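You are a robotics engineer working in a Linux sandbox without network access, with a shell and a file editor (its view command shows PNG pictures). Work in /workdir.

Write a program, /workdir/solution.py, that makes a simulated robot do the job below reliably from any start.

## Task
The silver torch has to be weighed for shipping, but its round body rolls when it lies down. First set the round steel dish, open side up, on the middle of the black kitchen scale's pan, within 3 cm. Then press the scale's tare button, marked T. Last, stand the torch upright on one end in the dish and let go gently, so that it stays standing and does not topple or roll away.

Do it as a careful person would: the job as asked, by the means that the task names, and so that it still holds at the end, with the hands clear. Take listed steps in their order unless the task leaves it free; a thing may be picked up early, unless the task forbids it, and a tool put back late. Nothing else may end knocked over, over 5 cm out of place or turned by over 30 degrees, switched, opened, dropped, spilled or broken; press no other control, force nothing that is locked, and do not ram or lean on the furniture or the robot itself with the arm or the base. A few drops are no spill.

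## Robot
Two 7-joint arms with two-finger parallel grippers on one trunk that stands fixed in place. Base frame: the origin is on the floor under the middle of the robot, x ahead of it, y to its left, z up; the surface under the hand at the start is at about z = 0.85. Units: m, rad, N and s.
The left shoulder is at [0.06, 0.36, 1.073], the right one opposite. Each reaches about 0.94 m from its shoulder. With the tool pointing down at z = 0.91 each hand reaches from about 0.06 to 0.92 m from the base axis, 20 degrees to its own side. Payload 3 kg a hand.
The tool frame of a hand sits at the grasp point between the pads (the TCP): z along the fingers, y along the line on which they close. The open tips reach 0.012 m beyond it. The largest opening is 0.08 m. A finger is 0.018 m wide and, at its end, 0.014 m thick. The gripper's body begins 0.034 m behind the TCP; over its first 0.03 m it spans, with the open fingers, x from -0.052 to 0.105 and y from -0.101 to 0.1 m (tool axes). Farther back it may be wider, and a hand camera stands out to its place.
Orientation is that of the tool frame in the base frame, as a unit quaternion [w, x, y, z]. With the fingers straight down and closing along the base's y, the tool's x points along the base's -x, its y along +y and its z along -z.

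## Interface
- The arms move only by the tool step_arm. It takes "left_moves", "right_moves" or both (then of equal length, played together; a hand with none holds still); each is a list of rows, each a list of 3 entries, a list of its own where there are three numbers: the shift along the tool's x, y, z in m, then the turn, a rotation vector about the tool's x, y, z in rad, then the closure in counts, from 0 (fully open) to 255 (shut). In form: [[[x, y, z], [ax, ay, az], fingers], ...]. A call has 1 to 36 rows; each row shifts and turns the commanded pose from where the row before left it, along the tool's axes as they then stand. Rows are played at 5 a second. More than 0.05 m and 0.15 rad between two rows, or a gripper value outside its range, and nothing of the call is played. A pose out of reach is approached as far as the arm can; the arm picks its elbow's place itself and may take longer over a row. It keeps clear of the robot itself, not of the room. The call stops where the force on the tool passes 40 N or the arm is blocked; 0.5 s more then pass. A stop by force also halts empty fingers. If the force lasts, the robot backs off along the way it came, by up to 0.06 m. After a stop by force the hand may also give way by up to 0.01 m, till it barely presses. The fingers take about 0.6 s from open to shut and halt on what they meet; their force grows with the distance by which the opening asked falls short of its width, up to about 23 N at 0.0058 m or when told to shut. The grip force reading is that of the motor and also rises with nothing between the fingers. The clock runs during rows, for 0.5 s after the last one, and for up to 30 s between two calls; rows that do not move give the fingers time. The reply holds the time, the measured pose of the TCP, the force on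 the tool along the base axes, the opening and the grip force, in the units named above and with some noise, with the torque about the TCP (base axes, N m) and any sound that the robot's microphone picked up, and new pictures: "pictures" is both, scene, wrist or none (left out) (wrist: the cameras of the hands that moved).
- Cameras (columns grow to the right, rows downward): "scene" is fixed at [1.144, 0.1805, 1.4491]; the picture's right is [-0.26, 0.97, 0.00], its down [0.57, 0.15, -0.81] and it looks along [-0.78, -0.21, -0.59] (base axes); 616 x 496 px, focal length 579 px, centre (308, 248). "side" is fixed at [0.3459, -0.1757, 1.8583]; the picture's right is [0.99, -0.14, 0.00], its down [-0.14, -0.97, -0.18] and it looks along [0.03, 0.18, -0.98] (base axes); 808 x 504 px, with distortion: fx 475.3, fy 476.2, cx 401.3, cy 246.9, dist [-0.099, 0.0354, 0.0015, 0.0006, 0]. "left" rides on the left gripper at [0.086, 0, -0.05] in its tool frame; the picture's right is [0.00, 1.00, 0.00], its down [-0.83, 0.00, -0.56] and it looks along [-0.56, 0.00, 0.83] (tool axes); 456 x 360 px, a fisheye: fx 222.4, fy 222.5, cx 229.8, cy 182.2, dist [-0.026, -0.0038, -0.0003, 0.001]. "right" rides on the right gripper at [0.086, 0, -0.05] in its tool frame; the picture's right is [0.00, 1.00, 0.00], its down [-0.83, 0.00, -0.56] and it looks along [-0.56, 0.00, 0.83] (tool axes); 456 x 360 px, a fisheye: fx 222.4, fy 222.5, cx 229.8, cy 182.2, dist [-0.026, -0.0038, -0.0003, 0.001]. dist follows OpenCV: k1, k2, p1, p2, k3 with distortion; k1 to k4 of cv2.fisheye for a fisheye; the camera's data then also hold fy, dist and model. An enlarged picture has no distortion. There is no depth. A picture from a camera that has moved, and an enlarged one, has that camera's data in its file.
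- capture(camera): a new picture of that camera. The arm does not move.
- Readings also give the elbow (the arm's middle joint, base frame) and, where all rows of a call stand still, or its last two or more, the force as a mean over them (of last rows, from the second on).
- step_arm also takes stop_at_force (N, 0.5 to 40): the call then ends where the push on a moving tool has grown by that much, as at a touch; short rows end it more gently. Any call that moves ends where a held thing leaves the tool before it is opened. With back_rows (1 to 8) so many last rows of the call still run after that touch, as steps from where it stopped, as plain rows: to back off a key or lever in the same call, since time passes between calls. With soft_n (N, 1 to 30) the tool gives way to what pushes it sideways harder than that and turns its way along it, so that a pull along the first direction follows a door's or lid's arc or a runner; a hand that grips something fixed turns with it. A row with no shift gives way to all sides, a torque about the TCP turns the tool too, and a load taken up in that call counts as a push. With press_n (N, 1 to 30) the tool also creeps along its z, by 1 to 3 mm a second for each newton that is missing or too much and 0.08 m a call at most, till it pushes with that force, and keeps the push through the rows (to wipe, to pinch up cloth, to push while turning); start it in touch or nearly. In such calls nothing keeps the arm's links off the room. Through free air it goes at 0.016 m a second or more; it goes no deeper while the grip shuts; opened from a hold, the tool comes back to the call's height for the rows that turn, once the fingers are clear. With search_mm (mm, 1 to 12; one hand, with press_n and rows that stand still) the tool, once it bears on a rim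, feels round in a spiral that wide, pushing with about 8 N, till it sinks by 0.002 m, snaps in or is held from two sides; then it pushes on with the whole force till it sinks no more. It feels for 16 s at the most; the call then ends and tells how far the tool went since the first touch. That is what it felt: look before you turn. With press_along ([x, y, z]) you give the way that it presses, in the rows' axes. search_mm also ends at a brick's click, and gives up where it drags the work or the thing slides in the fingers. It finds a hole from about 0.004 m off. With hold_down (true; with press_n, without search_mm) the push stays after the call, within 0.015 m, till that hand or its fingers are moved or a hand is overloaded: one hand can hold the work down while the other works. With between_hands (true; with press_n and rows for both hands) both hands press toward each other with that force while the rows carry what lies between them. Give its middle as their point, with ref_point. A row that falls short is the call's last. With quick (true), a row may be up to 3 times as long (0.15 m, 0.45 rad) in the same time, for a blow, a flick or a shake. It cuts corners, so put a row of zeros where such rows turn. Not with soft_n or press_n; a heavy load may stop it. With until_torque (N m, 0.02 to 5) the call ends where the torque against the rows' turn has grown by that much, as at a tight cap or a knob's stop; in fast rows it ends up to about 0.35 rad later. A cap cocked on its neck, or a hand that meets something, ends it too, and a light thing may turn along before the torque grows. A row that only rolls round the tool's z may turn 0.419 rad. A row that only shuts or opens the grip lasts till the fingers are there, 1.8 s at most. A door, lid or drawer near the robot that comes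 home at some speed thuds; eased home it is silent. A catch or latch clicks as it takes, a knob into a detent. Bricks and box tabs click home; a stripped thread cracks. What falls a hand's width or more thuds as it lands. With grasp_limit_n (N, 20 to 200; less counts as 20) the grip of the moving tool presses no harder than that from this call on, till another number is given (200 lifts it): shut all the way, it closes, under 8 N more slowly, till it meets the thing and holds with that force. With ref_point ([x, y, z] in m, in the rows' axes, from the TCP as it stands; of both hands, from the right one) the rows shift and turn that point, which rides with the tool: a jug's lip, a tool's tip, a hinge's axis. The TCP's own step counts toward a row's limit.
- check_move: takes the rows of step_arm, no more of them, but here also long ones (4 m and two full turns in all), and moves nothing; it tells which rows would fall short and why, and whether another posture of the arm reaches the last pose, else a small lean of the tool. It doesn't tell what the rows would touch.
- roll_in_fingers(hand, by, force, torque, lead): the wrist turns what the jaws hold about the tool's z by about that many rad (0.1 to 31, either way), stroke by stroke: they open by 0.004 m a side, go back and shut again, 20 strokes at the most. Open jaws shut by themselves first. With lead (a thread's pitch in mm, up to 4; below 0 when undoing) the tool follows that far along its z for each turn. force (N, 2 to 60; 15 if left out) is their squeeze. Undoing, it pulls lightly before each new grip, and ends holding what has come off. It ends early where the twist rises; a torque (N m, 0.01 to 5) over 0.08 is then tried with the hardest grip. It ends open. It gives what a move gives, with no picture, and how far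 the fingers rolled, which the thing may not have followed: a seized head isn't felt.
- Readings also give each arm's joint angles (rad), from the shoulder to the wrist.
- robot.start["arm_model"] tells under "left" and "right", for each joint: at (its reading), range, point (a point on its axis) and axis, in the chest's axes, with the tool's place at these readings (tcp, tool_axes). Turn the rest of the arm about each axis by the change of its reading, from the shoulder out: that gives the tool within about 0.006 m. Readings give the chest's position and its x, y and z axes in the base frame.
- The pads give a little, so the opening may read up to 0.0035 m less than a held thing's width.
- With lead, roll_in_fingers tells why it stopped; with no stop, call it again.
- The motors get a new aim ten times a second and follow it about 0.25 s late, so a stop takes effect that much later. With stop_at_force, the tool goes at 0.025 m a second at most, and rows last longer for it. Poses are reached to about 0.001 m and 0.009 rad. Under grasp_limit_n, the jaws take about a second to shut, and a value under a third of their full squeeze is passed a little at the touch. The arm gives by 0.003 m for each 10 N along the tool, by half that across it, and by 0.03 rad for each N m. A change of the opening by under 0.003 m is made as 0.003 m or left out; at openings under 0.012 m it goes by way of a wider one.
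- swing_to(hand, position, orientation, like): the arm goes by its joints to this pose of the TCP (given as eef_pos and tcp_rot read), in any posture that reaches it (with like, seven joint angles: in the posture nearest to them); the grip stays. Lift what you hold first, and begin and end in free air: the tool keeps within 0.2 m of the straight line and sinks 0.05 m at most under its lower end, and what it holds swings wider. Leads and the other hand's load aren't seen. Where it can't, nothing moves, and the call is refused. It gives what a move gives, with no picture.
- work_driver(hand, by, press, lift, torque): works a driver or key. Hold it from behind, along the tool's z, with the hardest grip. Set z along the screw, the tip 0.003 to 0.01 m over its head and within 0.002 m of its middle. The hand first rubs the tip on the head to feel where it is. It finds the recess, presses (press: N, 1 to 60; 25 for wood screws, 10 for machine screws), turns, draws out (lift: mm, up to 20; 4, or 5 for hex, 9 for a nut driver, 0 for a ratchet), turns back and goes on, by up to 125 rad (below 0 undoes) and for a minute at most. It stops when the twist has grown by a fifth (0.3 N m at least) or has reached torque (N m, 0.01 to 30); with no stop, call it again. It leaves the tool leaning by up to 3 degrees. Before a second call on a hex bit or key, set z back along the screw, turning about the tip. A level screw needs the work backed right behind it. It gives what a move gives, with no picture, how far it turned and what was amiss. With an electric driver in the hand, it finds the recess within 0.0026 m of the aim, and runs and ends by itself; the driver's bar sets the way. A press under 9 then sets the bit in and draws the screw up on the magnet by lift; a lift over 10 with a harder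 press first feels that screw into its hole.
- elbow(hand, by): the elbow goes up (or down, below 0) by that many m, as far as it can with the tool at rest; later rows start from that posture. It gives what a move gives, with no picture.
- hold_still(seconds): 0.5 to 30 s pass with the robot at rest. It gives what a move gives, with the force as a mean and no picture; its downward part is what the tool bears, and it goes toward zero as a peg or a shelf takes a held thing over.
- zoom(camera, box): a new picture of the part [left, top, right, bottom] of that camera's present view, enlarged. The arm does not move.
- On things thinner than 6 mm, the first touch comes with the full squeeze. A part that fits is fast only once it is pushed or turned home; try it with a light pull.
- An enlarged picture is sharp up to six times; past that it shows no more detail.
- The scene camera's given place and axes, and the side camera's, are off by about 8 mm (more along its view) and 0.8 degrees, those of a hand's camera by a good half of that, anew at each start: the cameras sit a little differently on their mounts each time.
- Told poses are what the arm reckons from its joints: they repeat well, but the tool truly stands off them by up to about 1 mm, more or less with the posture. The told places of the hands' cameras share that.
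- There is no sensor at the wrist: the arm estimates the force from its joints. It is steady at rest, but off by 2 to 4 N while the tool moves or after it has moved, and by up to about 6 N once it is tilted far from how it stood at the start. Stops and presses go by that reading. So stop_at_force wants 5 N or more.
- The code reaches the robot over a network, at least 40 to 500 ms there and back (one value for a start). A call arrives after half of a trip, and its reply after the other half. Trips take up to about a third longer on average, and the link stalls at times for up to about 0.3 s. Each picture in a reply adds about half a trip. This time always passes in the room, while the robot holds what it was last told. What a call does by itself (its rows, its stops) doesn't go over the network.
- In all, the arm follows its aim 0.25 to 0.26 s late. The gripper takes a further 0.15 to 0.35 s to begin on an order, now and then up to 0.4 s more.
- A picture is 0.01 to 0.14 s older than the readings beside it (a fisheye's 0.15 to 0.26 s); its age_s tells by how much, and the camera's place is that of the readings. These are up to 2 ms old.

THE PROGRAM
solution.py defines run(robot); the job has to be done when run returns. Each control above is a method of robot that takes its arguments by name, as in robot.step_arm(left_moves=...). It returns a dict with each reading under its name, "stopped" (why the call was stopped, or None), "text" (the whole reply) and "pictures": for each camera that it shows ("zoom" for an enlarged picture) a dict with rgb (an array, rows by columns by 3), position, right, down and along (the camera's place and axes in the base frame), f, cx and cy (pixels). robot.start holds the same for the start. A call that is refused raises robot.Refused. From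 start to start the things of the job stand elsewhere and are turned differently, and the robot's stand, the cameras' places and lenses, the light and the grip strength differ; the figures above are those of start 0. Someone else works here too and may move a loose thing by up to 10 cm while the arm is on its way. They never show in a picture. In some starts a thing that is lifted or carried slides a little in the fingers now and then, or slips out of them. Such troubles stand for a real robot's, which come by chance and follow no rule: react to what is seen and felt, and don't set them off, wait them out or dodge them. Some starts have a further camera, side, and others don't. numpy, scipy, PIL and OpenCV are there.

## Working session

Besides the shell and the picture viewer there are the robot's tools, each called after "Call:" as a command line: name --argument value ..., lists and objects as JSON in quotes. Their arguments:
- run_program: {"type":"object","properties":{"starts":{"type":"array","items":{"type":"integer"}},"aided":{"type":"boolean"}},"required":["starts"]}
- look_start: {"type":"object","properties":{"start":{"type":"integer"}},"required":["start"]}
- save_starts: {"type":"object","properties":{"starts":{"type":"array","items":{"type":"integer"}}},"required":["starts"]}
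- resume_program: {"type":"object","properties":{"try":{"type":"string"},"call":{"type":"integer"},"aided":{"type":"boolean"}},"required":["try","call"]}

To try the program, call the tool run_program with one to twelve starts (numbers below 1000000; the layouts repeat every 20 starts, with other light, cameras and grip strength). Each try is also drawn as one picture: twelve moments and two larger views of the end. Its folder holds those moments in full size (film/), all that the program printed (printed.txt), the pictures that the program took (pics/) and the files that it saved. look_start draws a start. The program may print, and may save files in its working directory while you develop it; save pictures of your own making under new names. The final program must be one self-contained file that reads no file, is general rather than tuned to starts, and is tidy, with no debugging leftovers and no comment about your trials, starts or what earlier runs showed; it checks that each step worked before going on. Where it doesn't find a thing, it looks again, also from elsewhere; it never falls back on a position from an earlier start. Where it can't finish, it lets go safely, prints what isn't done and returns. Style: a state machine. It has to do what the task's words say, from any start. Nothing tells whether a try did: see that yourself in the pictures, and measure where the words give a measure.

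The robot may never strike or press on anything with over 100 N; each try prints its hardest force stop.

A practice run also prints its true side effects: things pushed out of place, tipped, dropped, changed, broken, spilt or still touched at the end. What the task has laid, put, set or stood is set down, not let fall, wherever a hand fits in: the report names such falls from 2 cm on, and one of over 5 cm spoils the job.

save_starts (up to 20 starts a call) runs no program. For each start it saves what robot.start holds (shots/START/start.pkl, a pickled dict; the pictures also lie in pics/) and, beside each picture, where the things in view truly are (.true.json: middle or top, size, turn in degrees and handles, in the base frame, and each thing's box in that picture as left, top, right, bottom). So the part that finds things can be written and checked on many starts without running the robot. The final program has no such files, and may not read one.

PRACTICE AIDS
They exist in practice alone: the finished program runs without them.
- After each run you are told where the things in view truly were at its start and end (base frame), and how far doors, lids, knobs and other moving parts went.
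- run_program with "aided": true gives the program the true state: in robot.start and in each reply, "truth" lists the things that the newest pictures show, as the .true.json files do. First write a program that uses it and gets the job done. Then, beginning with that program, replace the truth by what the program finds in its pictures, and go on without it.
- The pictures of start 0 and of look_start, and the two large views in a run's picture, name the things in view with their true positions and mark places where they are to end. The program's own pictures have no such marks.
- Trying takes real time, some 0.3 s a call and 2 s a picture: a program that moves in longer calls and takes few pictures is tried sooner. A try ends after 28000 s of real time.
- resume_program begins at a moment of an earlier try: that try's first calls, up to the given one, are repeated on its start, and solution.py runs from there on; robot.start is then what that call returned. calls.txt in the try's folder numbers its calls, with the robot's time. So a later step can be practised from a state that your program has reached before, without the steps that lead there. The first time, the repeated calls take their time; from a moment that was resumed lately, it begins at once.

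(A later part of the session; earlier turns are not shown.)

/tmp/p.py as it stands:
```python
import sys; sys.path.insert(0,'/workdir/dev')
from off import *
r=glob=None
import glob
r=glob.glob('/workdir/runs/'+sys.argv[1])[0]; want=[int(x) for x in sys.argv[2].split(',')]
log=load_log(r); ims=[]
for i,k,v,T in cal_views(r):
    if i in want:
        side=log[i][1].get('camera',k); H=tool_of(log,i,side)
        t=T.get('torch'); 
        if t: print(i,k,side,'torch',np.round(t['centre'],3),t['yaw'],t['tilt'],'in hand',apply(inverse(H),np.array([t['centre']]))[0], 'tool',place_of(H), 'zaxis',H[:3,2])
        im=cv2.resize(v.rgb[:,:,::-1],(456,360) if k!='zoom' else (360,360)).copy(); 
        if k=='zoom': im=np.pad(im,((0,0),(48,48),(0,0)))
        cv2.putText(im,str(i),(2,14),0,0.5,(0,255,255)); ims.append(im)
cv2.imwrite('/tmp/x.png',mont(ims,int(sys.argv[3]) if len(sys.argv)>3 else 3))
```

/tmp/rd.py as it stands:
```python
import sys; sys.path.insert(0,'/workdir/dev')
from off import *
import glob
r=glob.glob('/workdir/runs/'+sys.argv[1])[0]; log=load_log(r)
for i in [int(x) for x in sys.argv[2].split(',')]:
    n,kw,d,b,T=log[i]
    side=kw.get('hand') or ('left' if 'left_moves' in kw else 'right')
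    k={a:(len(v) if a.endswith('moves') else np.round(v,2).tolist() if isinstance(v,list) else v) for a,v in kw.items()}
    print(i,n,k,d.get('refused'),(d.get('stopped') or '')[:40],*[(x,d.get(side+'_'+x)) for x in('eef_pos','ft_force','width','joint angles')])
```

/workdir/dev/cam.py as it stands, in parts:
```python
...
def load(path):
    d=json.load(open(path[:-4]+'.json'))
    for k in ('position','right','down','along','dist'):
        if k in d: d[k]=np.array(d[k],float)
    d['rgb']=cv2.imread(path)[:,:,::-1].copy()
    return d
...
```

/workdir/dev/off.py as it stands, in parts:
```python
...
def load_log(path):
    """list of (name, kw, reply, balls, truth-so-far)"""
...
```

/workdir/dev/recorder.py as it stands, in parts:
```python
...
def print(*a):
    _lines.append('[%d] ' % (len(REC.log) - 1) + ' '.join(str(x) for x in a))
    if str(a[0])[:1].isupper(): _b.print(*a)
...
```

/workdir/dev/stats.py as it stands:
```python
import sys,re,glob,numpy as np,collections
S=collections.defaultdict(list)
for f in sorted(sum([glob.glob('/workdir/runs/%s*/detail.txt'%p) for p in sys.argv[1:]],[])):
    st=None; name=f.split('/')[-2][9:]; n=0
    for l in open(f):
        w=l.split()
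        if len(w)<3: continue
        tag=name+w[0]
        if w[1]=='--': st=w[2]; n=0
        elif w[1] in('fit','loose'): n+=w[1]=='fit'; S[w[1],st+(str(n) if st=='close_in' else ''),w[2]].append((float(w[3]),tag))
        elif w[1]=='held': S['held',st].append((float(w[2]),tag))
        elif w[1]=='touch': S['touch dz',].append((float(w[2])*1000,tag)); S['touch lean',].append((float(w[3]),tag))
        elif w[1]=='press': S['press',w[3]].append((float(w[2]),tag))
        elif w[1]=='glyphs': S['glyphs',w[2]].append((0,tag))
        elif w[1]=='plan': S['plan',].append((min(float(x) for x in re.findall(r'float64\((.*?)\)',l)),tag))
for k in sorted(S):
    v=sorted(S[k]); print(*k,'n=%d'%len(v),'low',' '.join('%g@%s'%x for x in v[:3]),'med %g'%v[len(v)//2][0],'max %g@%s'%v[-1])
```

View /workdir/runs/014_start53/film.png

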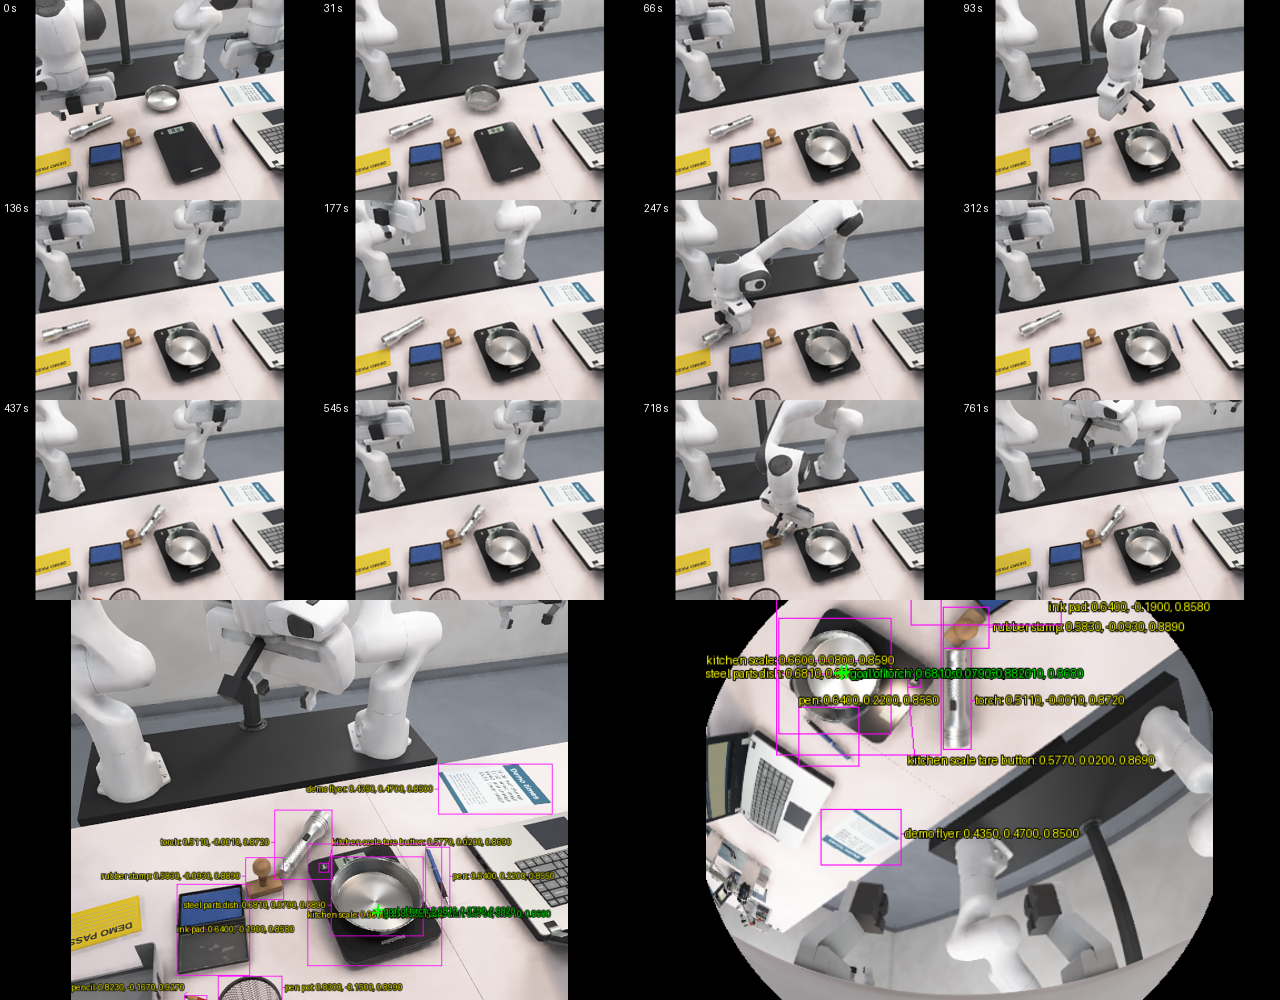

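```bash
cd /workdir; cat dev/off.py | head -80; python - <<'E'
import sys; sys.path.insert(0,'/workdir/dev')
from off import *
log=load_log('/workdir/runs/014_start53')
for i in [89,90,91,113,114,115,137,138,139,161,162,163,185,186,187,231,251]:
    n,kw,d,b,T=log[i]
    side=kw.get('hand') or ('left' if 'left_moves' in kw else 'right')
    rows=kw.get(side+'_moves')
    print(i,n,len(rows),side,d['time_s'],d[side+'_eef_pos'],d[side+'_width'],d[side+'_grasp_force'],d[side+'_ft_force'],(d.get('stopped') or '')[:60], [l for l in d['text'].split('\n') if 'sound' in l or 'thud' in l])
    t=T.get('torch')
    if t: print('     ',np.round(t['centre'],3),t['yaw'],t['tilt'])
E
```

```text
import sys, pickle, time; sys.path.insert(0,'/workdir/dev')
from sol import *; from summ import truth; from mont import mont
np.set_printoptions(precision=3,suppress=True,linewidth=160)
def views_of(d,start=None):
    start=start or d
    balls=np.vstack([ArmModel(start,s).balls(np.array([d[s+'_joint angles']]),d[s+'_width'])[0] for s in('left','right')])
    return {k:View(p,balls) for k,p in d['pictures'].items()}
def true_poses(T):
    o={}
    if 'steel parts dish' in T: o[Dish]=shift(*T['steel parts dish']['centre'][:2],T['steel parts dish']['centre'][2]-0.021)
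    if 'kitchen scale pan' in T: o[Scale]=shift(*T['kitchen scale pan']['top'][:2],TABLE)@turn(z=np.radians(T['kitchen scale pan']['yaw']+90))
    if 'torch' in T: o[Torch]=shift(*T['torch']['centre'][:2],TABLE)@turn(z=np.radians(T['torch']['yaw']+180))@Torch.LYING
    return o
def draw(v,things,scale=1,edges=False,mask=True):
    im=v.rgb.copy()
    if mask: im[v.free_range<5]=(im[v.free_range<5]*[0.6,0.6,1]).astype(np.uint8)
    if edges: im[np.hypot(v.edges[...,0],v.edges[...,1])>0.3]=(0,200,0)
    im=cv2.resize(im,None,fx=scale,fy=scale,interpolation=cv2.INTER_CUBIC)
    for th,p in things:
        pts,t,c,_,w=th.outline(apply(inverse(p),v.eye[None])); w=np.broadcast_to(w,(1,len(c)))
        for q,ww in zip(v.project(apply(p,pts.reshape(-1,3))),w[0]):
            if ww: cv2.circle(im,tuple(np.rint((q+.5)*scale-.5).astype(int)),1,(255,0,0),-1)
    return im[:,:,::-1]
def load_log(path):
    """list of (name, kw, reply, balls, truth-so-far)"""
    log=pickle.load(open(path+'/log.pkl','rb')); start=log[0][2]; st={}; T={}; out=[]
    M={s:ArmModel(start,s) for s in('left','right')}
    for n,kw,d in log:
        for p in (d.get('pictures') or {}).values():
            if 'png' in p: p['rgb']=cv2.imdecode(p.pop('png'),1)
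        st.update({k:v for k,v in d.items() if k.startswith(('left_','right_'))})
        T=dict(T); T.update({t['name']:t for t in d.get('truth',[])})
        balls=np.vstack([M[s].balls(np.array([st[s+'_joint angles']]),st[s+'_width'])[0] for s in M])
        out.append((n,kw,d,balls,T))
    return out
def pics_of(path):
    return [(i,k,View(p,b),T) for i,(n,kw,d,b,T) in enumerate(load_log(path)) for k,p in (d.get('pictures') or {}).items()]
def tool_of(log,i,side):
    for n,kw,d,b,T in log[i::-1]:
        if side+'_eef_pos' in d:
            w,x,y,z=d[side+'_tcp_rot']; return pose(d[side+'_eef_pos'],Rotation.from_quat((x,y,z,w)).as_rotvec())
def cal_views(path):
    log=load_log(path); C={}; out=[]
    for i,(nm,kw,d,b,T) in enumerate(log):
        for k,p in (d.get('pictures') or {}).items():
            cam=kw.get('camera') if k=='zoom' else k
            if cam in('left','right'):
                H=tool_of(log,i,cam)
                if cam not in C: C[cam]=mount_correction(p,H)[1]
                out.append((i,k,View(p,b,H@C[cam]@inverse(H)),T))
    return out
def dataset():
    for n,vs,tp in pickle.load(open('/tmp/D.pkl','rb')):
        out=[]
        for cam,eye,axes,free in vs:
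            v=View(cam,np.zeros((0,4))); v.eye,v.axes,v.free_range=eye,axes,free; v.bare,v.metal=v._materials()[:2]; out.append(v)
        yield n,out,{k:tp[k.NAME] for k in (Dish,Scale,Torch) if k.NAME in tp}
def torch_truth(t):
    "exact pose from yaw and tilt; tilt is the head's dip below level, from the pose at rest"
    return shift(*t['centre'])@turn(z=np.radians(t['yaw']+180))@turn(y=np.radians(abs(92.3-t['tilt'])))
def all_views(pat='*',keep=None):
    import glob,os
    for f in sorted(glob.glob('/tmp/V/%s.pkl'%pat)):
        for i,k,cam,eye,axes,free,tp in pickle.load(open(f,'rb')):
            name='%s:%d'%(os.path.basename(f)[:-4],i)
            if keep and not keep(name,k,eye,tp): continue
            cam=dict(cam); cam['rgb']=cv2.imdecode(cam.pop('png'),1)
            v=View(cam,np.zeros((0,4))); v.eye,v.axes,v.free_range=eye,axes,free.astype(np.float32); v.bare,v.metal=v._materials()[:2]
            yield name,k,v,{t:tp[t.NAME] for t in (Dish,Scale,Torch) if t.NAME in tp}
def visible(v,th,p):
    P=apply(p,th.BALLS[:,:3])[None]; return v.sees(P,v.project(P)).mean()
def held_views(kind):
    for n,i,name,cam,eye,axes,free,H,t,g in pickle.load(open('/tmp/H.pkl','rb')):
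        if (name=='torch')!=(kind=='torch'): continue
        cam=dict(cam); cam['rgb']=cv2.imdecode(cam.pop('png'),1)
        v=View(cam,np.zeros((0,4))); v.eye,v.axes,v.free_range=eye,axes,free.astype(np.float32); v.bare,v.metal=v._materials()[:2]
        yield '%s:%d'%(n[9:],i),v,H,t,g
def held_truth(H,t):
    "torch pose: axis in the plane across the closing line, leaning as told"
    a=np.radians(t['tilt']-90); fwd=H[:3,2]*[1,1,0]; 
89 step_arm 9 right 167.5 [0.4587, -0.2999, 0.8693] 0.0621 0.0 [-0.5, -0.2, 1.4]  []
      [ 0.462 -0.315  0.872] -78.0 0
90 step_arm 1 right 169.7 [0.4591, -0.2996, 0.8697] 0.0294 20.3 [0.5, -0.2, 0.8]  []
      [ 0.463 -0.315  0.872] -78.0 0
91 step_arm 36 right 171.7 [0.4443, -0.2176, 0.9253] 0.0 14.7 [0.2, -0.9, 1.9] stopped in row 6 (right hand): the held thing left the tool; []
      [ 0.487 -0.251  0.867] -62.0 110
113 step_arm 10 right 206.1 [0.4759, -0.2404, 0.8696] 0.0621 0.1 [0.8, 1.6, 3.5]  []
      [ 0.486 -0.251  0.867] -62.0 108
114 step_arm 1 right 208.0 [0.4759, -0.2404, 0.8698] 0.0294 20.7 [0.3, 1.2, 4.0]  []
      [ 0.486 -0.251  0.867] -62.0 108
115 step_arm 36 right 209.7 [0.4633, -0.2177, 0.9102] 0.0 15.9 [0.0, -1.3, 0.3] stopped in row 5 (right hand): the held thing left the tool; []
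      [ 0.482 -0.248  0.867] -61.0 108
137 step_arm 10 left 245.2 [0.4689, -0.2305, 0.8683] 0.0622 0.1 [-1.0, 0.8, -0.3]  []
      [ 0.482 -0.248  0.867] -61.0 108
138 step_arm 1 left 247.1 [0.4688, -0.2304, 0.8684] 0.0294 20.4 [-0.8, 0.4, -0.2]  []
      [ 0.482 -0.248  0.867] -62.0 108
139 step_arm 32 left 248.7 [0.4602, -0.2165, 0.9492] 0.0 16.0 [-1.3, -0.2, 0.4] stopped in row 4 (left hand): the held thing left the tool;  []
      [ 0.45  -0.258  0.872] -63.0 4
161 step_arm 11 right 289.7 [0.4376, -0.2403, 0.8694] 0.0619 0.0 [0.5, 0.6, 2.8]  []
      [ 0.449 -0.259  0.872] -63.0 0
162 step_arm 1 right 291.3 [0.4374, -0.2404, 0.8692] 0.0294 20.2 [0.2, 0.4, 2.3]  []
      [ 0.448 -0.259  0.872] -62.0 0
163 step_arm 36 right 293.0 [0.435, -0.2208, 0.9382] 0.0 15.4 [0.1, -2.0, 0.9] stopped in row 4 (right hand): the held thing left the tool; []
      [ 0.436 -0.262  0.872] -62.0 36
185 step_arm 10 right 333.5 [0.4297, -0.2471, 0.8696] 0.0618 0.0 [-0.1, -1.1, 1.7]  []
      [ 0.436 -0.262  0.872] -62.0 36
186 step_arm 1 right 335.6 [0.4298, -0.247, 0.8697] 0.0294 20.0 [0.0, -0.7, 1.4]  []
      [ 0.435 -0.262  0.872] -62.0 36
187 step_arm 36 right 344.0 [0.4687, 0.0408, 0.9779] 0.0 15.0 [2.1, 3.1, 1.1] stopped in row 36 (right hand): the held thing left the tool []
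      [ 0.511 -0.001  0.872] 137.0 36
231 step_arm 11 left 427.4 [0.5251, -0.0155, 0.8925] 0.0618 0.0 [0.8, 0.4, 1.7] stopped in row 8 (left hand): the force on the tool changed  []
      [ 0.511 -0.001  0.872] 137.0 36
251 step_arm 11 right 463.7 [0.5143, -0.0077, 0.8929] 0.0616 0.0 [-0.7, 0.9, 1.9] stopped in row 8 (right hand): the force on the tool changed []
      [ 0.511 -0.001  0.872] 137.0 36
```

```bash
cd /workdir; cat > /tmp/sl.py <<'E'
import sys,glob,pickle,numpy as np
for r in sorted(glob.glob('/workdir/runs/0*/log.pkl')):
    if int(r.split('/')[-2][:3])<int(sys.argv[1]): continue
    log=pickle.load(open(r,'rb')); out=[]; cur=None
    for i,(n,kw,d) in enumerate(log):
        if n!='step_arm' or 'refused' in d: continue
        side='left' if 'left_moves' in kw else 'right'; rows=kw[side+'_moves']; w=d[side+'_width']
        if len(rows)==1 and rows[0][2]==255 and w>0.0008: cur=['T' if w>0.02 else 'D',d['time_s'],d[side+'_eef_pos'][2],d[side+'_grasp_force']]; continue
        if cur and 'left the tool' in (d['stopped'] or ''):
            out.append('%s!(%.1fs,%.0fmm)'%(cur[0],d['time_s']-cur[1],1000*(d[side+'_eef_pos'][2]-cur[2]))); f=cur[3]; cur=None
        elif cur and rows[0][2]<255:
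            out.append('%s'%cur[0]); f=cur[3]; cur=None
    print(r.split('/')[-2],f if out else '',' '.join(out))
E
python /tmp/sl.py 4
```

```text
007_start21  
007_start22  
007_start25  
007_start28  
007_start32  
007_start37  
008_start41 29.0 D T
008_start45 44.4 D
009_start40 44.5 D!(1.5s,118mm) D T!(3.2s,41mm) T!(1.1s,51mm) T
009_start42 42.1 D T!(4.2s,125mm) T
009_start43 40.9 D T
009_start46 26.0 D T
010_start44 34.3 D T
010_start47 45.3 D!(2.0s,95mm) D!(1.4s,86mm) D T
010_start48 35.5 D!(1.5s,89mm) D T
010_start49 30.8 D T
010_start50 43.2 D T
010_start51 38.2 D T
011_start52 22.4 D T
011_start53 20.2 D T T!(1.7s,46mm) T!(1.6s,42mm) T
011_start54 26.4 D T
011_start55 24.5 D T!(3.5s,54mm) T
011_start56 35.9 D T
011_start57 40.8 D T
011_start58 38.6 D T
011_start59 20.6 D T T
011_start61 21.2 D T
011_start65 38.4 D T
012_start53 19.7 D T!(1.5s,90mm) T T D!(1.6s,102mm) D!(1.4s,99mm)
012_start56 36.5 D T T!(6.3s,-10mm) T T!(3.0s,52mm) D T
014_start53 20.0 D T!(2.0s,56mm) T!(1.7s,40mm) T!(1.6s,81mm) T!(1.7s,69mm) T!(8.4s,108mm)
014_start57 40.7 D T
014_start59 21.5 D T
014_start66 25.4 D T!(1.3s,56mm) T
```

```bash
cd /workdir; cut -c1-200 runs/014_start57/detail.txt | grep -v -e '-- ' | tail -52; python /tmp/rd.py 014_start57 64,65,66,67,68,69
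```

```text
[51] held 0.55 0.55 [-0.004  -0.0569  0.0562] [-0. -0. -0.]
[53] held 0.58 0.5 [-0.0032 -0.0573  0.0561] [-0.    0.    0.02]
[53] touch -0.0026 0.009
[62] fit scale 0.68 [0.626 0.081 0.85 ] 0.0
[63] fit dish 0.77 [0.617 0.081 0.868] 0.0
[64] fit torch 0.5 [ 0.337 -0.343  0.869] 1.61
[65] glyphs 4
[65] plan [np.float64(64.8), np.float64(65.0)] [ 0.5  0.   0.1  1.8 -0.   1.3 -1.7] [-0.104 -0.056  0.033] []
[70] fit scale 0.66 [0.628 0.084 0.85 ] 0.0
[73] fit scale 0.49 [0.628 0.083 0.85 ] 0.0
[74] fit scale 0.41 [0.629 0.082 0.85 ] 0.0
[76] press 0.8812 True
[84] fit scale 0.67 [0.625 0.081 0.85 ] 0.0
[85] fit dish 0.78 [0.617 0.081 0.868] 0.0
[86] fit torch 0.54 [ 0.337 -0.343  0.869] 1.61
[87] glyphs 2
[87] plan [np.float64(26.9), np.float64(29.4)] [ 0.6  0.7  0.8  1.1 -0.3  1.4 -0.6] [-0.001  0.     0.013] [(0.41, 0.02, 0.93, 30), (0.41, 0.02, 1.02, 30), (0.62, 0.08, 1.01, 30)]
[92] fit torch 0.53 [ 0.341 -0.34   0.869] 1.61
[95] fit torch 0.49 [ 0.341 -0.341  0.869] 1.61
[99] held 0.92 0.91 [-0.0128  0.0001  0.0028] [-0.  0.  0.]
[101] held 0.95 0.93 [-0.0113 -0.0001  0.0031] [-0.    0.02  0.  ]
[103] held 0.87 0.87 [-0.0126  0.0004  0.0029] [-0.  0. -0.]
[103] touch 0.0004 0.004
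[112] fit scale 0.66 [0.626 0.081 0.85 ] 0.0
[113] fit dish 0.62 [0.617 0.081 0.868] 0.0
[114] fit torch 0.17 [0.66  0.101 0.901] 1.61
[114] loose torch 0.27 [0.592 0.09  0.945] 0.47
[114] loose torch 0.25 [0.617 0.076 0.94 ] 1.01
[114] loose torch 0.25 [0.597 0.125 0.949] 1.1
[115] fit torch 0.23 [0.389 0.437 0.869] 1.61
[115] loose torch 0.28 [0.39  0.43  0.891] 1.4
[116] fit torch 0.27 [ 0.649 -0.567  0.869] 1.61
[116] loose torch 0.27 [ 0.638 -0.559  0.878] 1.53
[116] loose torch 0.27 [ 0.637 -0.558  0.88 ] 1.53
[116] loose torch 0.26 [ 0.623 -0.583  0.908] 1.09
[116] loose torch 0.23 [ 0.583 -0.566  0.934] 1.0
[117] fit torch 0.36 [0.353 0.391 0.869] 1.61
[117] loose torch 0.34 [0.355 0.389 0.905] 1.11
[118] fit torch 0.33 [ 0.72  -0.405  0.869] 1.61
[118] loose torch 0.37 [ 0.701 -0.394  0.888] 1.24
[119] fit torch 0.26 [0.638 0.399 0.869] 1.61
[119] loose torch 0.21 [0.706 0.444 0.896] 1.19
[119] loose torch 0.14 [0.65  0.385 0.89 ] 1.81
[120] fit torch 0.23 [0.6   0.561 0.869] 1.61
[120] loose torch 0.23 [0.727 0.601 0.879] 1.17
[120] loose torch 0.15 [0.637 0.607 0.894] 1.88
[120] Setback in survey: the torch was not found
[125] fit scale 0.78 [0.625 0.08  0.85 ] 0.0
[126] fit dish 0.8 [0.618 0.082 0.868] 0.0
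[127] fit torch 0.63 [0.614 0.078 0.964] 0.0
[128] glyphs 4
[128] Done: the dish is on the pan, the scale is tared and the torch stands in the dish.
64 zoom {'camera': 'right', 'box': [87, 0, 258, 170]} None  ('eef_pos', None) ('ft_force', None) ('width', None) ('joint angles', None)
65 zoom {'camera': 'left', 'box': [116, 142, 166, 192]} None  ('eef_pos', None) ('ft_force', None) ('width', None) ('joint angles', None)
66 swing_to {'hand': 'right', 'position': [0.35, -0.5, 1.2], 'orientation': [0.0, 0.0, 1.0, 0.0], 'like': [-0.02, -0.8, -0.3, 2.41, -0.21, 1.51, -0.22]} None  ('eef_pos', [0.35, -0.5004, 1.1997]) ('ft_force', [-1.4, 0.2, -0.7]) ('width', 0.0797) ('joint angles', [-0.028, -0.796, -0.291, 2.41, -0.208, 1.506, -0.225])
67 swing_to {'hand': 'left', 'position': [0.53, 0.02, 1.15], 'orientation': [0.0, 0.92, 0.4, -0.0], 'like': [0.51, 0.05, 0.12, 1.81, -0.01, 1.29, -1.68]} None  ('eef_pos', [0.5254, 0.0196, 1.1498]) ('ft_force', [0.8, 1.2, -1.2]) ('width', 0.08) ('joint angles', [0.482, 0.047, 0.154, 1.806, -0.005, 1.29, -1.684])
68 check_move {'left_moves': 3} None  ('eef_pos', None) ('ft_force', None) ('width', None) ('joint angles', None)
69 step_arm {'left_moves': 4} None  ('eef_pos', [0.5253, 0.019, 0.9932]) ('ft_force', [2.3, 0.3, 0.2]) ('width', 0.08) ('joint angles', [0.476, 0.175, 0.161, 2.058, -0.033, 0.913, -1.665])
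```

```bash
cd /workdir; cut -c1-200 runs/014_start57/detail.txt | grep -v -e '-- ' | head -26; python /tmp/rd.py 014_start57 17,18,19,20,21;  python /tmp/p.py 014_start57 15,18,110,111,114,127 3; cat /tmp/sub.py /tmp/ds2.py
```

```text
[6] fit scale 0.82 [0.625 0.08  0.85 ] 0.0
[7] fit dish 0.86 [0.359 0.097 0.85 ] 0.0
[8] fit torch 0.48 [ 0.337 -0.342  0.869] 1.61
[9] fit torch 0.35 [0.352 0.391 0.869] 1.61
[9] loose torch 0.34 [0.355 0.391 0.9  ] 1.15
[10] fit torch 0.31 [ 0.721 -0.404  0.869] 1.61
[10] loose torch 0.39 [ 0.701 -0.387  0.888] 1.17
[11] fit torch 0.13 [0.728 0.615 0.869] 1.61
[11] loose torch 0.19 [0.718 0.592 0.887] 1.14
[11] loose torch 0.16 [0.638 0.609 0.892] 1.9
[12] fit torch 0.13 [0.739 0.432 0.869] 1.61
[12] loose torch 0.21 [0.709 0.444 0.894] 1.18
[12] loose torch 0.19 [0.704 0.439 0.902] 1.28
[13] fit torch 0.17 [0.322 0.169 0.869] 1.61
[14] glyphs 2
[14] plan [np.float64(77.9), np.float64(77.7)] [ 0.5 -0.3  0.2  2.2  0.4  1.2  0.1] [ 0.023 -0.062  0.031] [(0.5, 0.14, 0.94, -13), (0.63, 0.08, 0.94, -29), (0.63, 0.08, 0.89, -29)]
[19] fit dish 0.77 [0.36  0.098 0.85 ] 0.0
[22] fit dish 0.86 [0.363 0.085 0.85 ] 0.0
[23] Setback in take: stopped in row 12 (right hand): the force on the tool changed by as much as was asked; the commanded pose now lies on the row's line, as far along as the tool got
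[31] fit scale 0.83 [0.625 0.081 0.85 ] 0.0
[32] fit dish 0.75 [0.385 0.009 0.85 ] 0.0
[33] fit torch 0.48 [ 0.336 -0.343  0.869] 1.61
[34] fit torch 0.52 [ 0.337 -0.343  0.869] 1.61
[35] glyphs 2
[35] plan [np.float64(75.9), np.float64(74.8)] [ 1.1 -0.3  0.1  2.2 -0.3  1.2  0. ] [-0.06   0.027  0.031] [(0.5, 0.05, 0.97, -5), (0.63, 0.08, 0.97, -13), (0.63, 0.08, 0.89, -13)]
[40] fit dish 0.74 [0.389 0.008 0.85 ] 0.0
17 check_move {'right_moves': 10} None  ('eef_pos', None) ('ft_force', None) ('width', None) ('joint angles', None)
18 step_arm {'right_moves': 5} None  ('eef_pos', [0.3992, 0.0055, 0.9859]) ('ft_force', [-2.2, -1.5, 0.4]) ('width', 0.08) ('joint angles', [0.482, -0.068, 0.278, 2.414, 0.475, 0.738, -0.003])
19 capture {'camera': 'right'} None  ('eef_pos', None) ('ft_force', None) ('width', None) ('joint angles', None)
20 step_arm {'right_moves': 1} None  ('eef_pos', [0.3994, 0.0054, 0.986]) ('ft_force', [-1.8, -1.4, 0.0]) ('width', 0.04) ('joint angles', [0.482, -0.068, 0.278, 2.416, 0.473, 0.737, -0.002])
21 step_arm {'right_moves': 2} None  ('eef_pos', [0.3928, 0.0251, 0.9239]) ('ft_force', [-1.4, -1.1, 0.1]) ('width', 0.04) ('joint angles', [0.508, 0.089, 0.307, 2.419, 0.504, 0.574, -0.021])
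110 left left torch [0.614 0.077 0.964] 36.0 93 in hand [-0.214 -0.174  0.206] tool [0.4  0.25 1.17] zaxis [-0. -0. -1.]
111 right right torch [0.614 0.077 0.964] 36.0 93 in hand [-0.213  0.329  0.205] tool [ 0.399 -0.25   1.17 ] zaxis [-0.    -0.004 -1.   ]
114 zoom left torch [0.614 0.077 0.964] 36.0 93 in hand [-0.214 -0.174  0.206] tool [0.4  0.25 1.17] zaxis [-0. -0. -1.]
127 zoom left torch [0.614 0.077 0.964] 36.0 93 in hand [-0.094 -0.094  0.226] tool [0.52 0.17 1.19] zaxis [-0.002  0.002 -1.   ]
def sub(f,a,b):
    f='/workdir/dev/src/'+f
    s=open(f).read(); assert a in s,(f,a); open(f,'w').write(s.replace(a,b,1))
def cut(f,a,z,b):
    "replace from a up to (not including) z"
    f='/workdir/dev/src/'+f
    s=open(f).read(); i=s.index(a); j=s.index(z,i) if z else len(s); open(f,'w').write(s[:i]+b+s[j:])
A='a_base.py'; B='b_vision.py'; C='c_arm.py'; D='d_hand.py'; P='e_plan.py'; F='f_sight.py'; G='g_job.py'
import sys; sys.path.insert(0,'/workdir/dev')
from off import *
import glob,os
os.makedirs('/tmp/V',exist_ok=True)
def tpose(t):
    if t['centre'][2]>0.93 and 80<t['tilt']<105: return shift(*t['centre'])
    if t['tilt']<3: return shift(*t['centre'][:2],TABLE)@turn(z=np.radians(t['yaw']+180))@Torch.LYING
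    return torch_truth(t)
for r in sorted(glob.glob('/workdir/runs/0*')):
    if not os.path.exists(r+'/log.pkl') or os.path.exists('/tmp/V/'+os.path.basename(r)+'.pkl') or r[-11:-8]<'007' and r[-10:-7]<'007': continue
    log=load_log(r); out=[]
    for i,k,v,T in cal_views(r):
        if 'torch' not in T or i==0: continue
        side=log[i][1].get('camera',k); w=[d[side+'_width'] for n,kw,d,b,_ in log[:i+1] if side+'_width' in d][-1]
        if w<0.07: continue
        tp=true_poses(T); tp[Torch]=tpose(T['torch'])
        cam=dict(v.camera); cam['png']=cv2.imencode('.png',cam.pop('rgb'))[1]
        out.append((i,k,cam,v.eye,v.axes,v.free_range.astype(np.float16),{a.NAME:b for a,b in tp.items()}))
    pickle.dump(out,open('/tmp/V/'+os.path.basename(r)+'.pkl','wb')); print(r,len(out))
```

View /tmp/x.png

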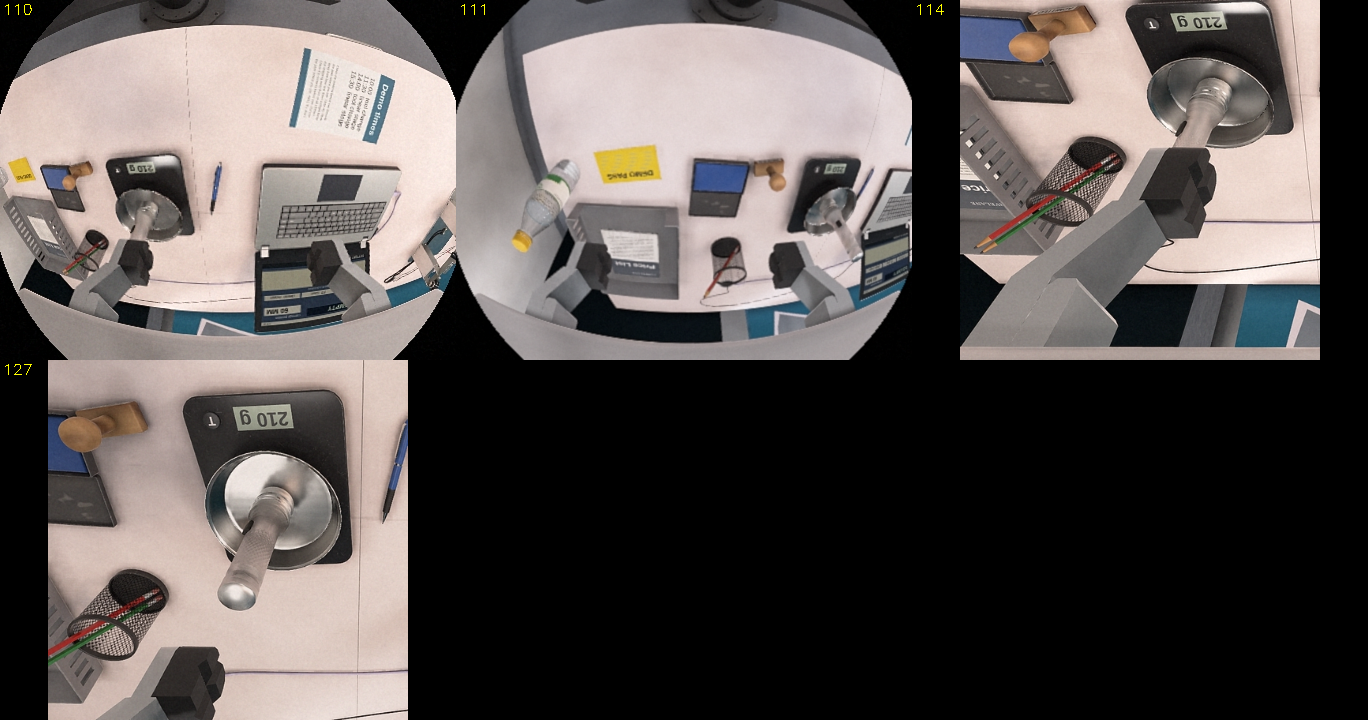

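```bash
cd /workdir; grep -h -o "Setback in [a-z_]*: .\{0,60\}" runs/01[0-4]*/detail.txt | sed 's/row [0-9]*/row/; s/(left hand)\|(right hand)//' | sort | uniq -c | sort -rn; grep -l "survey: the" runs/01*/detail.txt; python dev/stats.py 010 011 012 014; python /tmp/ds2.py | tail -3; cat /tmp/m4.py
```

```text
     10 Setback in close_in: the torch was not found
      9 Setback in take: stopped in row : the force on the tool changed
      9 Setback in carry: stopped in row : the held thing left the tool;
      6 Setback in recover: the right hand fell short of its goal
      5 Setback in carry: stopped in row : the held thing left the tool; 
      4 Setback in survey: the torch was not found
      3 Setback in take: stopped in row : the force on the tool changed 
      2 Setback in take: stopped in row : the force on the tool change
      2 Setback in carry: the right hand fell short of its goal
      2 Setback in carry: stopped in row : the held thing left the tool
      2 Setback in approach: it found no way there; nothing moved
      1 Setback in take: the fingers missed the dish
      1 Setback in set_down: nothing was felt where a touch was due
      1 Setback in recover: stopped in row : the held thing left the tool;
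runs/011_start53/detail.txt
runs/011_start55/detail.txt
runs/011_start57/detail.txt
runs/014_start57/detail.txt
fit close_in1 dish n=33 low 0.58@53[14] 0.58@58[13] 0.6@44[22] med 0.69 max 0.78@50[14]
fit close_in1 scale n=24 low 0.66@53[41] 0.66@57[70] 0.67@51[61] med 0.72 max 0.76@56[224]
fit close_in1 torch n=61 low 0.28@53[154] 0.29@53[141] 0.29@53[154] med 0.45 max 0.64@59[74]
fit close_in2 dish n=32 low 0.52@53[18] 0.54@51[37] 0.54@53[246] med 0.68 max 0.86@57[22]
fit close_in2 scale n=24 low 0.49@57[73] 0.53@44[57] 0.56@48[65] med 0.78 max 0.89@56[67]
fit close_in2 torch n=55 low 0.14@53[67] 0.14@54[64] 0.17@53[114] med 0.45 max 0.67@53[109]
fit close_in3 scale n=1 low 0.41@57[74] med 0.41 max 0.41@57[74]
fit close_in3 torch n=6 low 0.13@53[68] 0.38@53[209] 0.41@53[136] med 0.45 max 0.47@53[112]
fit close_in4 torch n=1 low 0.36@53[210] med 0.36 max 0.36@53[210]
fit survey dish n=141 low 0.1@51[28] 0.45@53[170] 0.51@53[148] med 0.75 max 0.92@59[6]
fit survey scale n=150 low 0.35@53[112] 0.36@53[113] 0.4@53[111] med 0.68 max 0.89@44[6]
fit survey torch n=245 low 0.08@53[198] 0.08@55[106] 0.11@56[142] med 0.48 max 0.77@51[76]
glyphs 0 n=1 low 0@47[14] med 0 max 0@47[14]
glyphs 1 n=6 low 0@47[103] 0@47[129] 0@47[155] med 0 max 0@47[70]
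glyphs 2 n=76 low 0@44[70] 0@44[9] 0@48[31] med 0 max 0@66[9]
glyphs 4 n=54 low 0@44[50] 0@44[98] 0@48[106] med 0 max 0@66[37]
held align n=50 low 0.07@53[71] 0.28@53[76] 0.43@53[202] med 0.7 max 0.95@57[101]
held carry n=48 low 0.17@53[69] 0.46@44[34] 0.47@53[200] med 0.69 max 0.95@59[66]
held set_down n=48 low 0.2@53[78] 0.26@53[73] 0.33@53[204] med 0.71 max 0.94@51[92]
loose close_in1 torch n=44 low 0.16@53[307] 0.19@53[180] 0.19@53[205] med 0.26 max 0.58@57[60]
loose close_in2 torch n=42 low 0.11@56[151] 0.15@56[247] 0.16@56[151] med 0.4 max 0.65@48[85]
loose close_in3 torch n=8 low 0.14@53[68] 0.21@53[68] 0.22@53[68] med 0.35 max 0.46@53[209]
loose close_in4 torch n=1 low 0.3@53[210] med 0.3 max 0.3@53[210]
loose survey dish n=3 low 0.57@53[170] 0.59@53[148] 0.64@51[28] med 0.59 max 0.64@51[28]
loose survey torch n=147 low 0.09@55[106] 0.11@53[198] 0.11@56[191] med 0.32 max 0.68@53[149]
plan n=120 low 15.6@55[59] 15.8@47[103] 15.8@52[37] med 42.9 max 99@59[65]
press True n=24 low 0.8806@54[46] 0.8808@61[45] 0.8809@47[138] med 0.8814 max 0.8823@47[112]
touch dz n=48 low -4.1@56[24] -3.3@53[78] -2.6@57[53] med 1.2 max 9.3@53[73]
touch lean n=48 low 0.001@44[86] 0.001@53[78] 0.001@59[24] med 0.006 max 0.033@54[91]
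/workdir/runs/014_start57 51
/workdir/runs/014_start59 28
/workdir/runs/014_start66 34
import sys; sys.path.insert(0,'/workdir/dev'); sys.path.insert(0,'/tmp')
from off import *
import sol,rp
def big(hand, thing, start, goal, family, obstacles):
    random = np.random.default_rng(0)
    numbers = random.uniform(-1, 1, (8, 1500))
    for spread in (0.3, 0.25, 0.15, 0.1, 0.05, 0):
        grips, way = family(numbers[2:])
        cost, joints = rehearse(hand, thing, start, goal, grips, way, numbers[:2], obstacles)
        order = np.argsort(cost)
        varied = np.tile(numbers[:, order[:20]], 12)
        varied[:, 20:] += spread * random.normal(size=varied[:, 20:].shape)
        numbers = np.clip(varied, -1, 1)
    best = order[0]
    return Plan(cost[best], hand, joints[best], grips[best], [step[best] for step in way])
rp.SET=int(sys.argv[1])
for n,room,hands,P in pickle.load(open('/tmp/S.pkl','rb')):
    P={k:P[k.NAME] for k in(Dish,Scale,Torch)}; t=time.time()
    task=torch_task(P[Torch],pose(place_of(P[Dish]))@shift(z=Dish.FLOOR))
    ps=rp.plans(room,hands,P,task); p=min(ps,key=lambda p:p.cost)
    print(n,[round(float(q.cost)) for q in ps],'%.3f'%p.grip[2,3],'h %.2f'%p.way[0][2,3],round(np.degrees(heading(p.way[-1][:3,0]))),p.hand.side[0],place_of(p.way[-2])[:2].round(2))
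```

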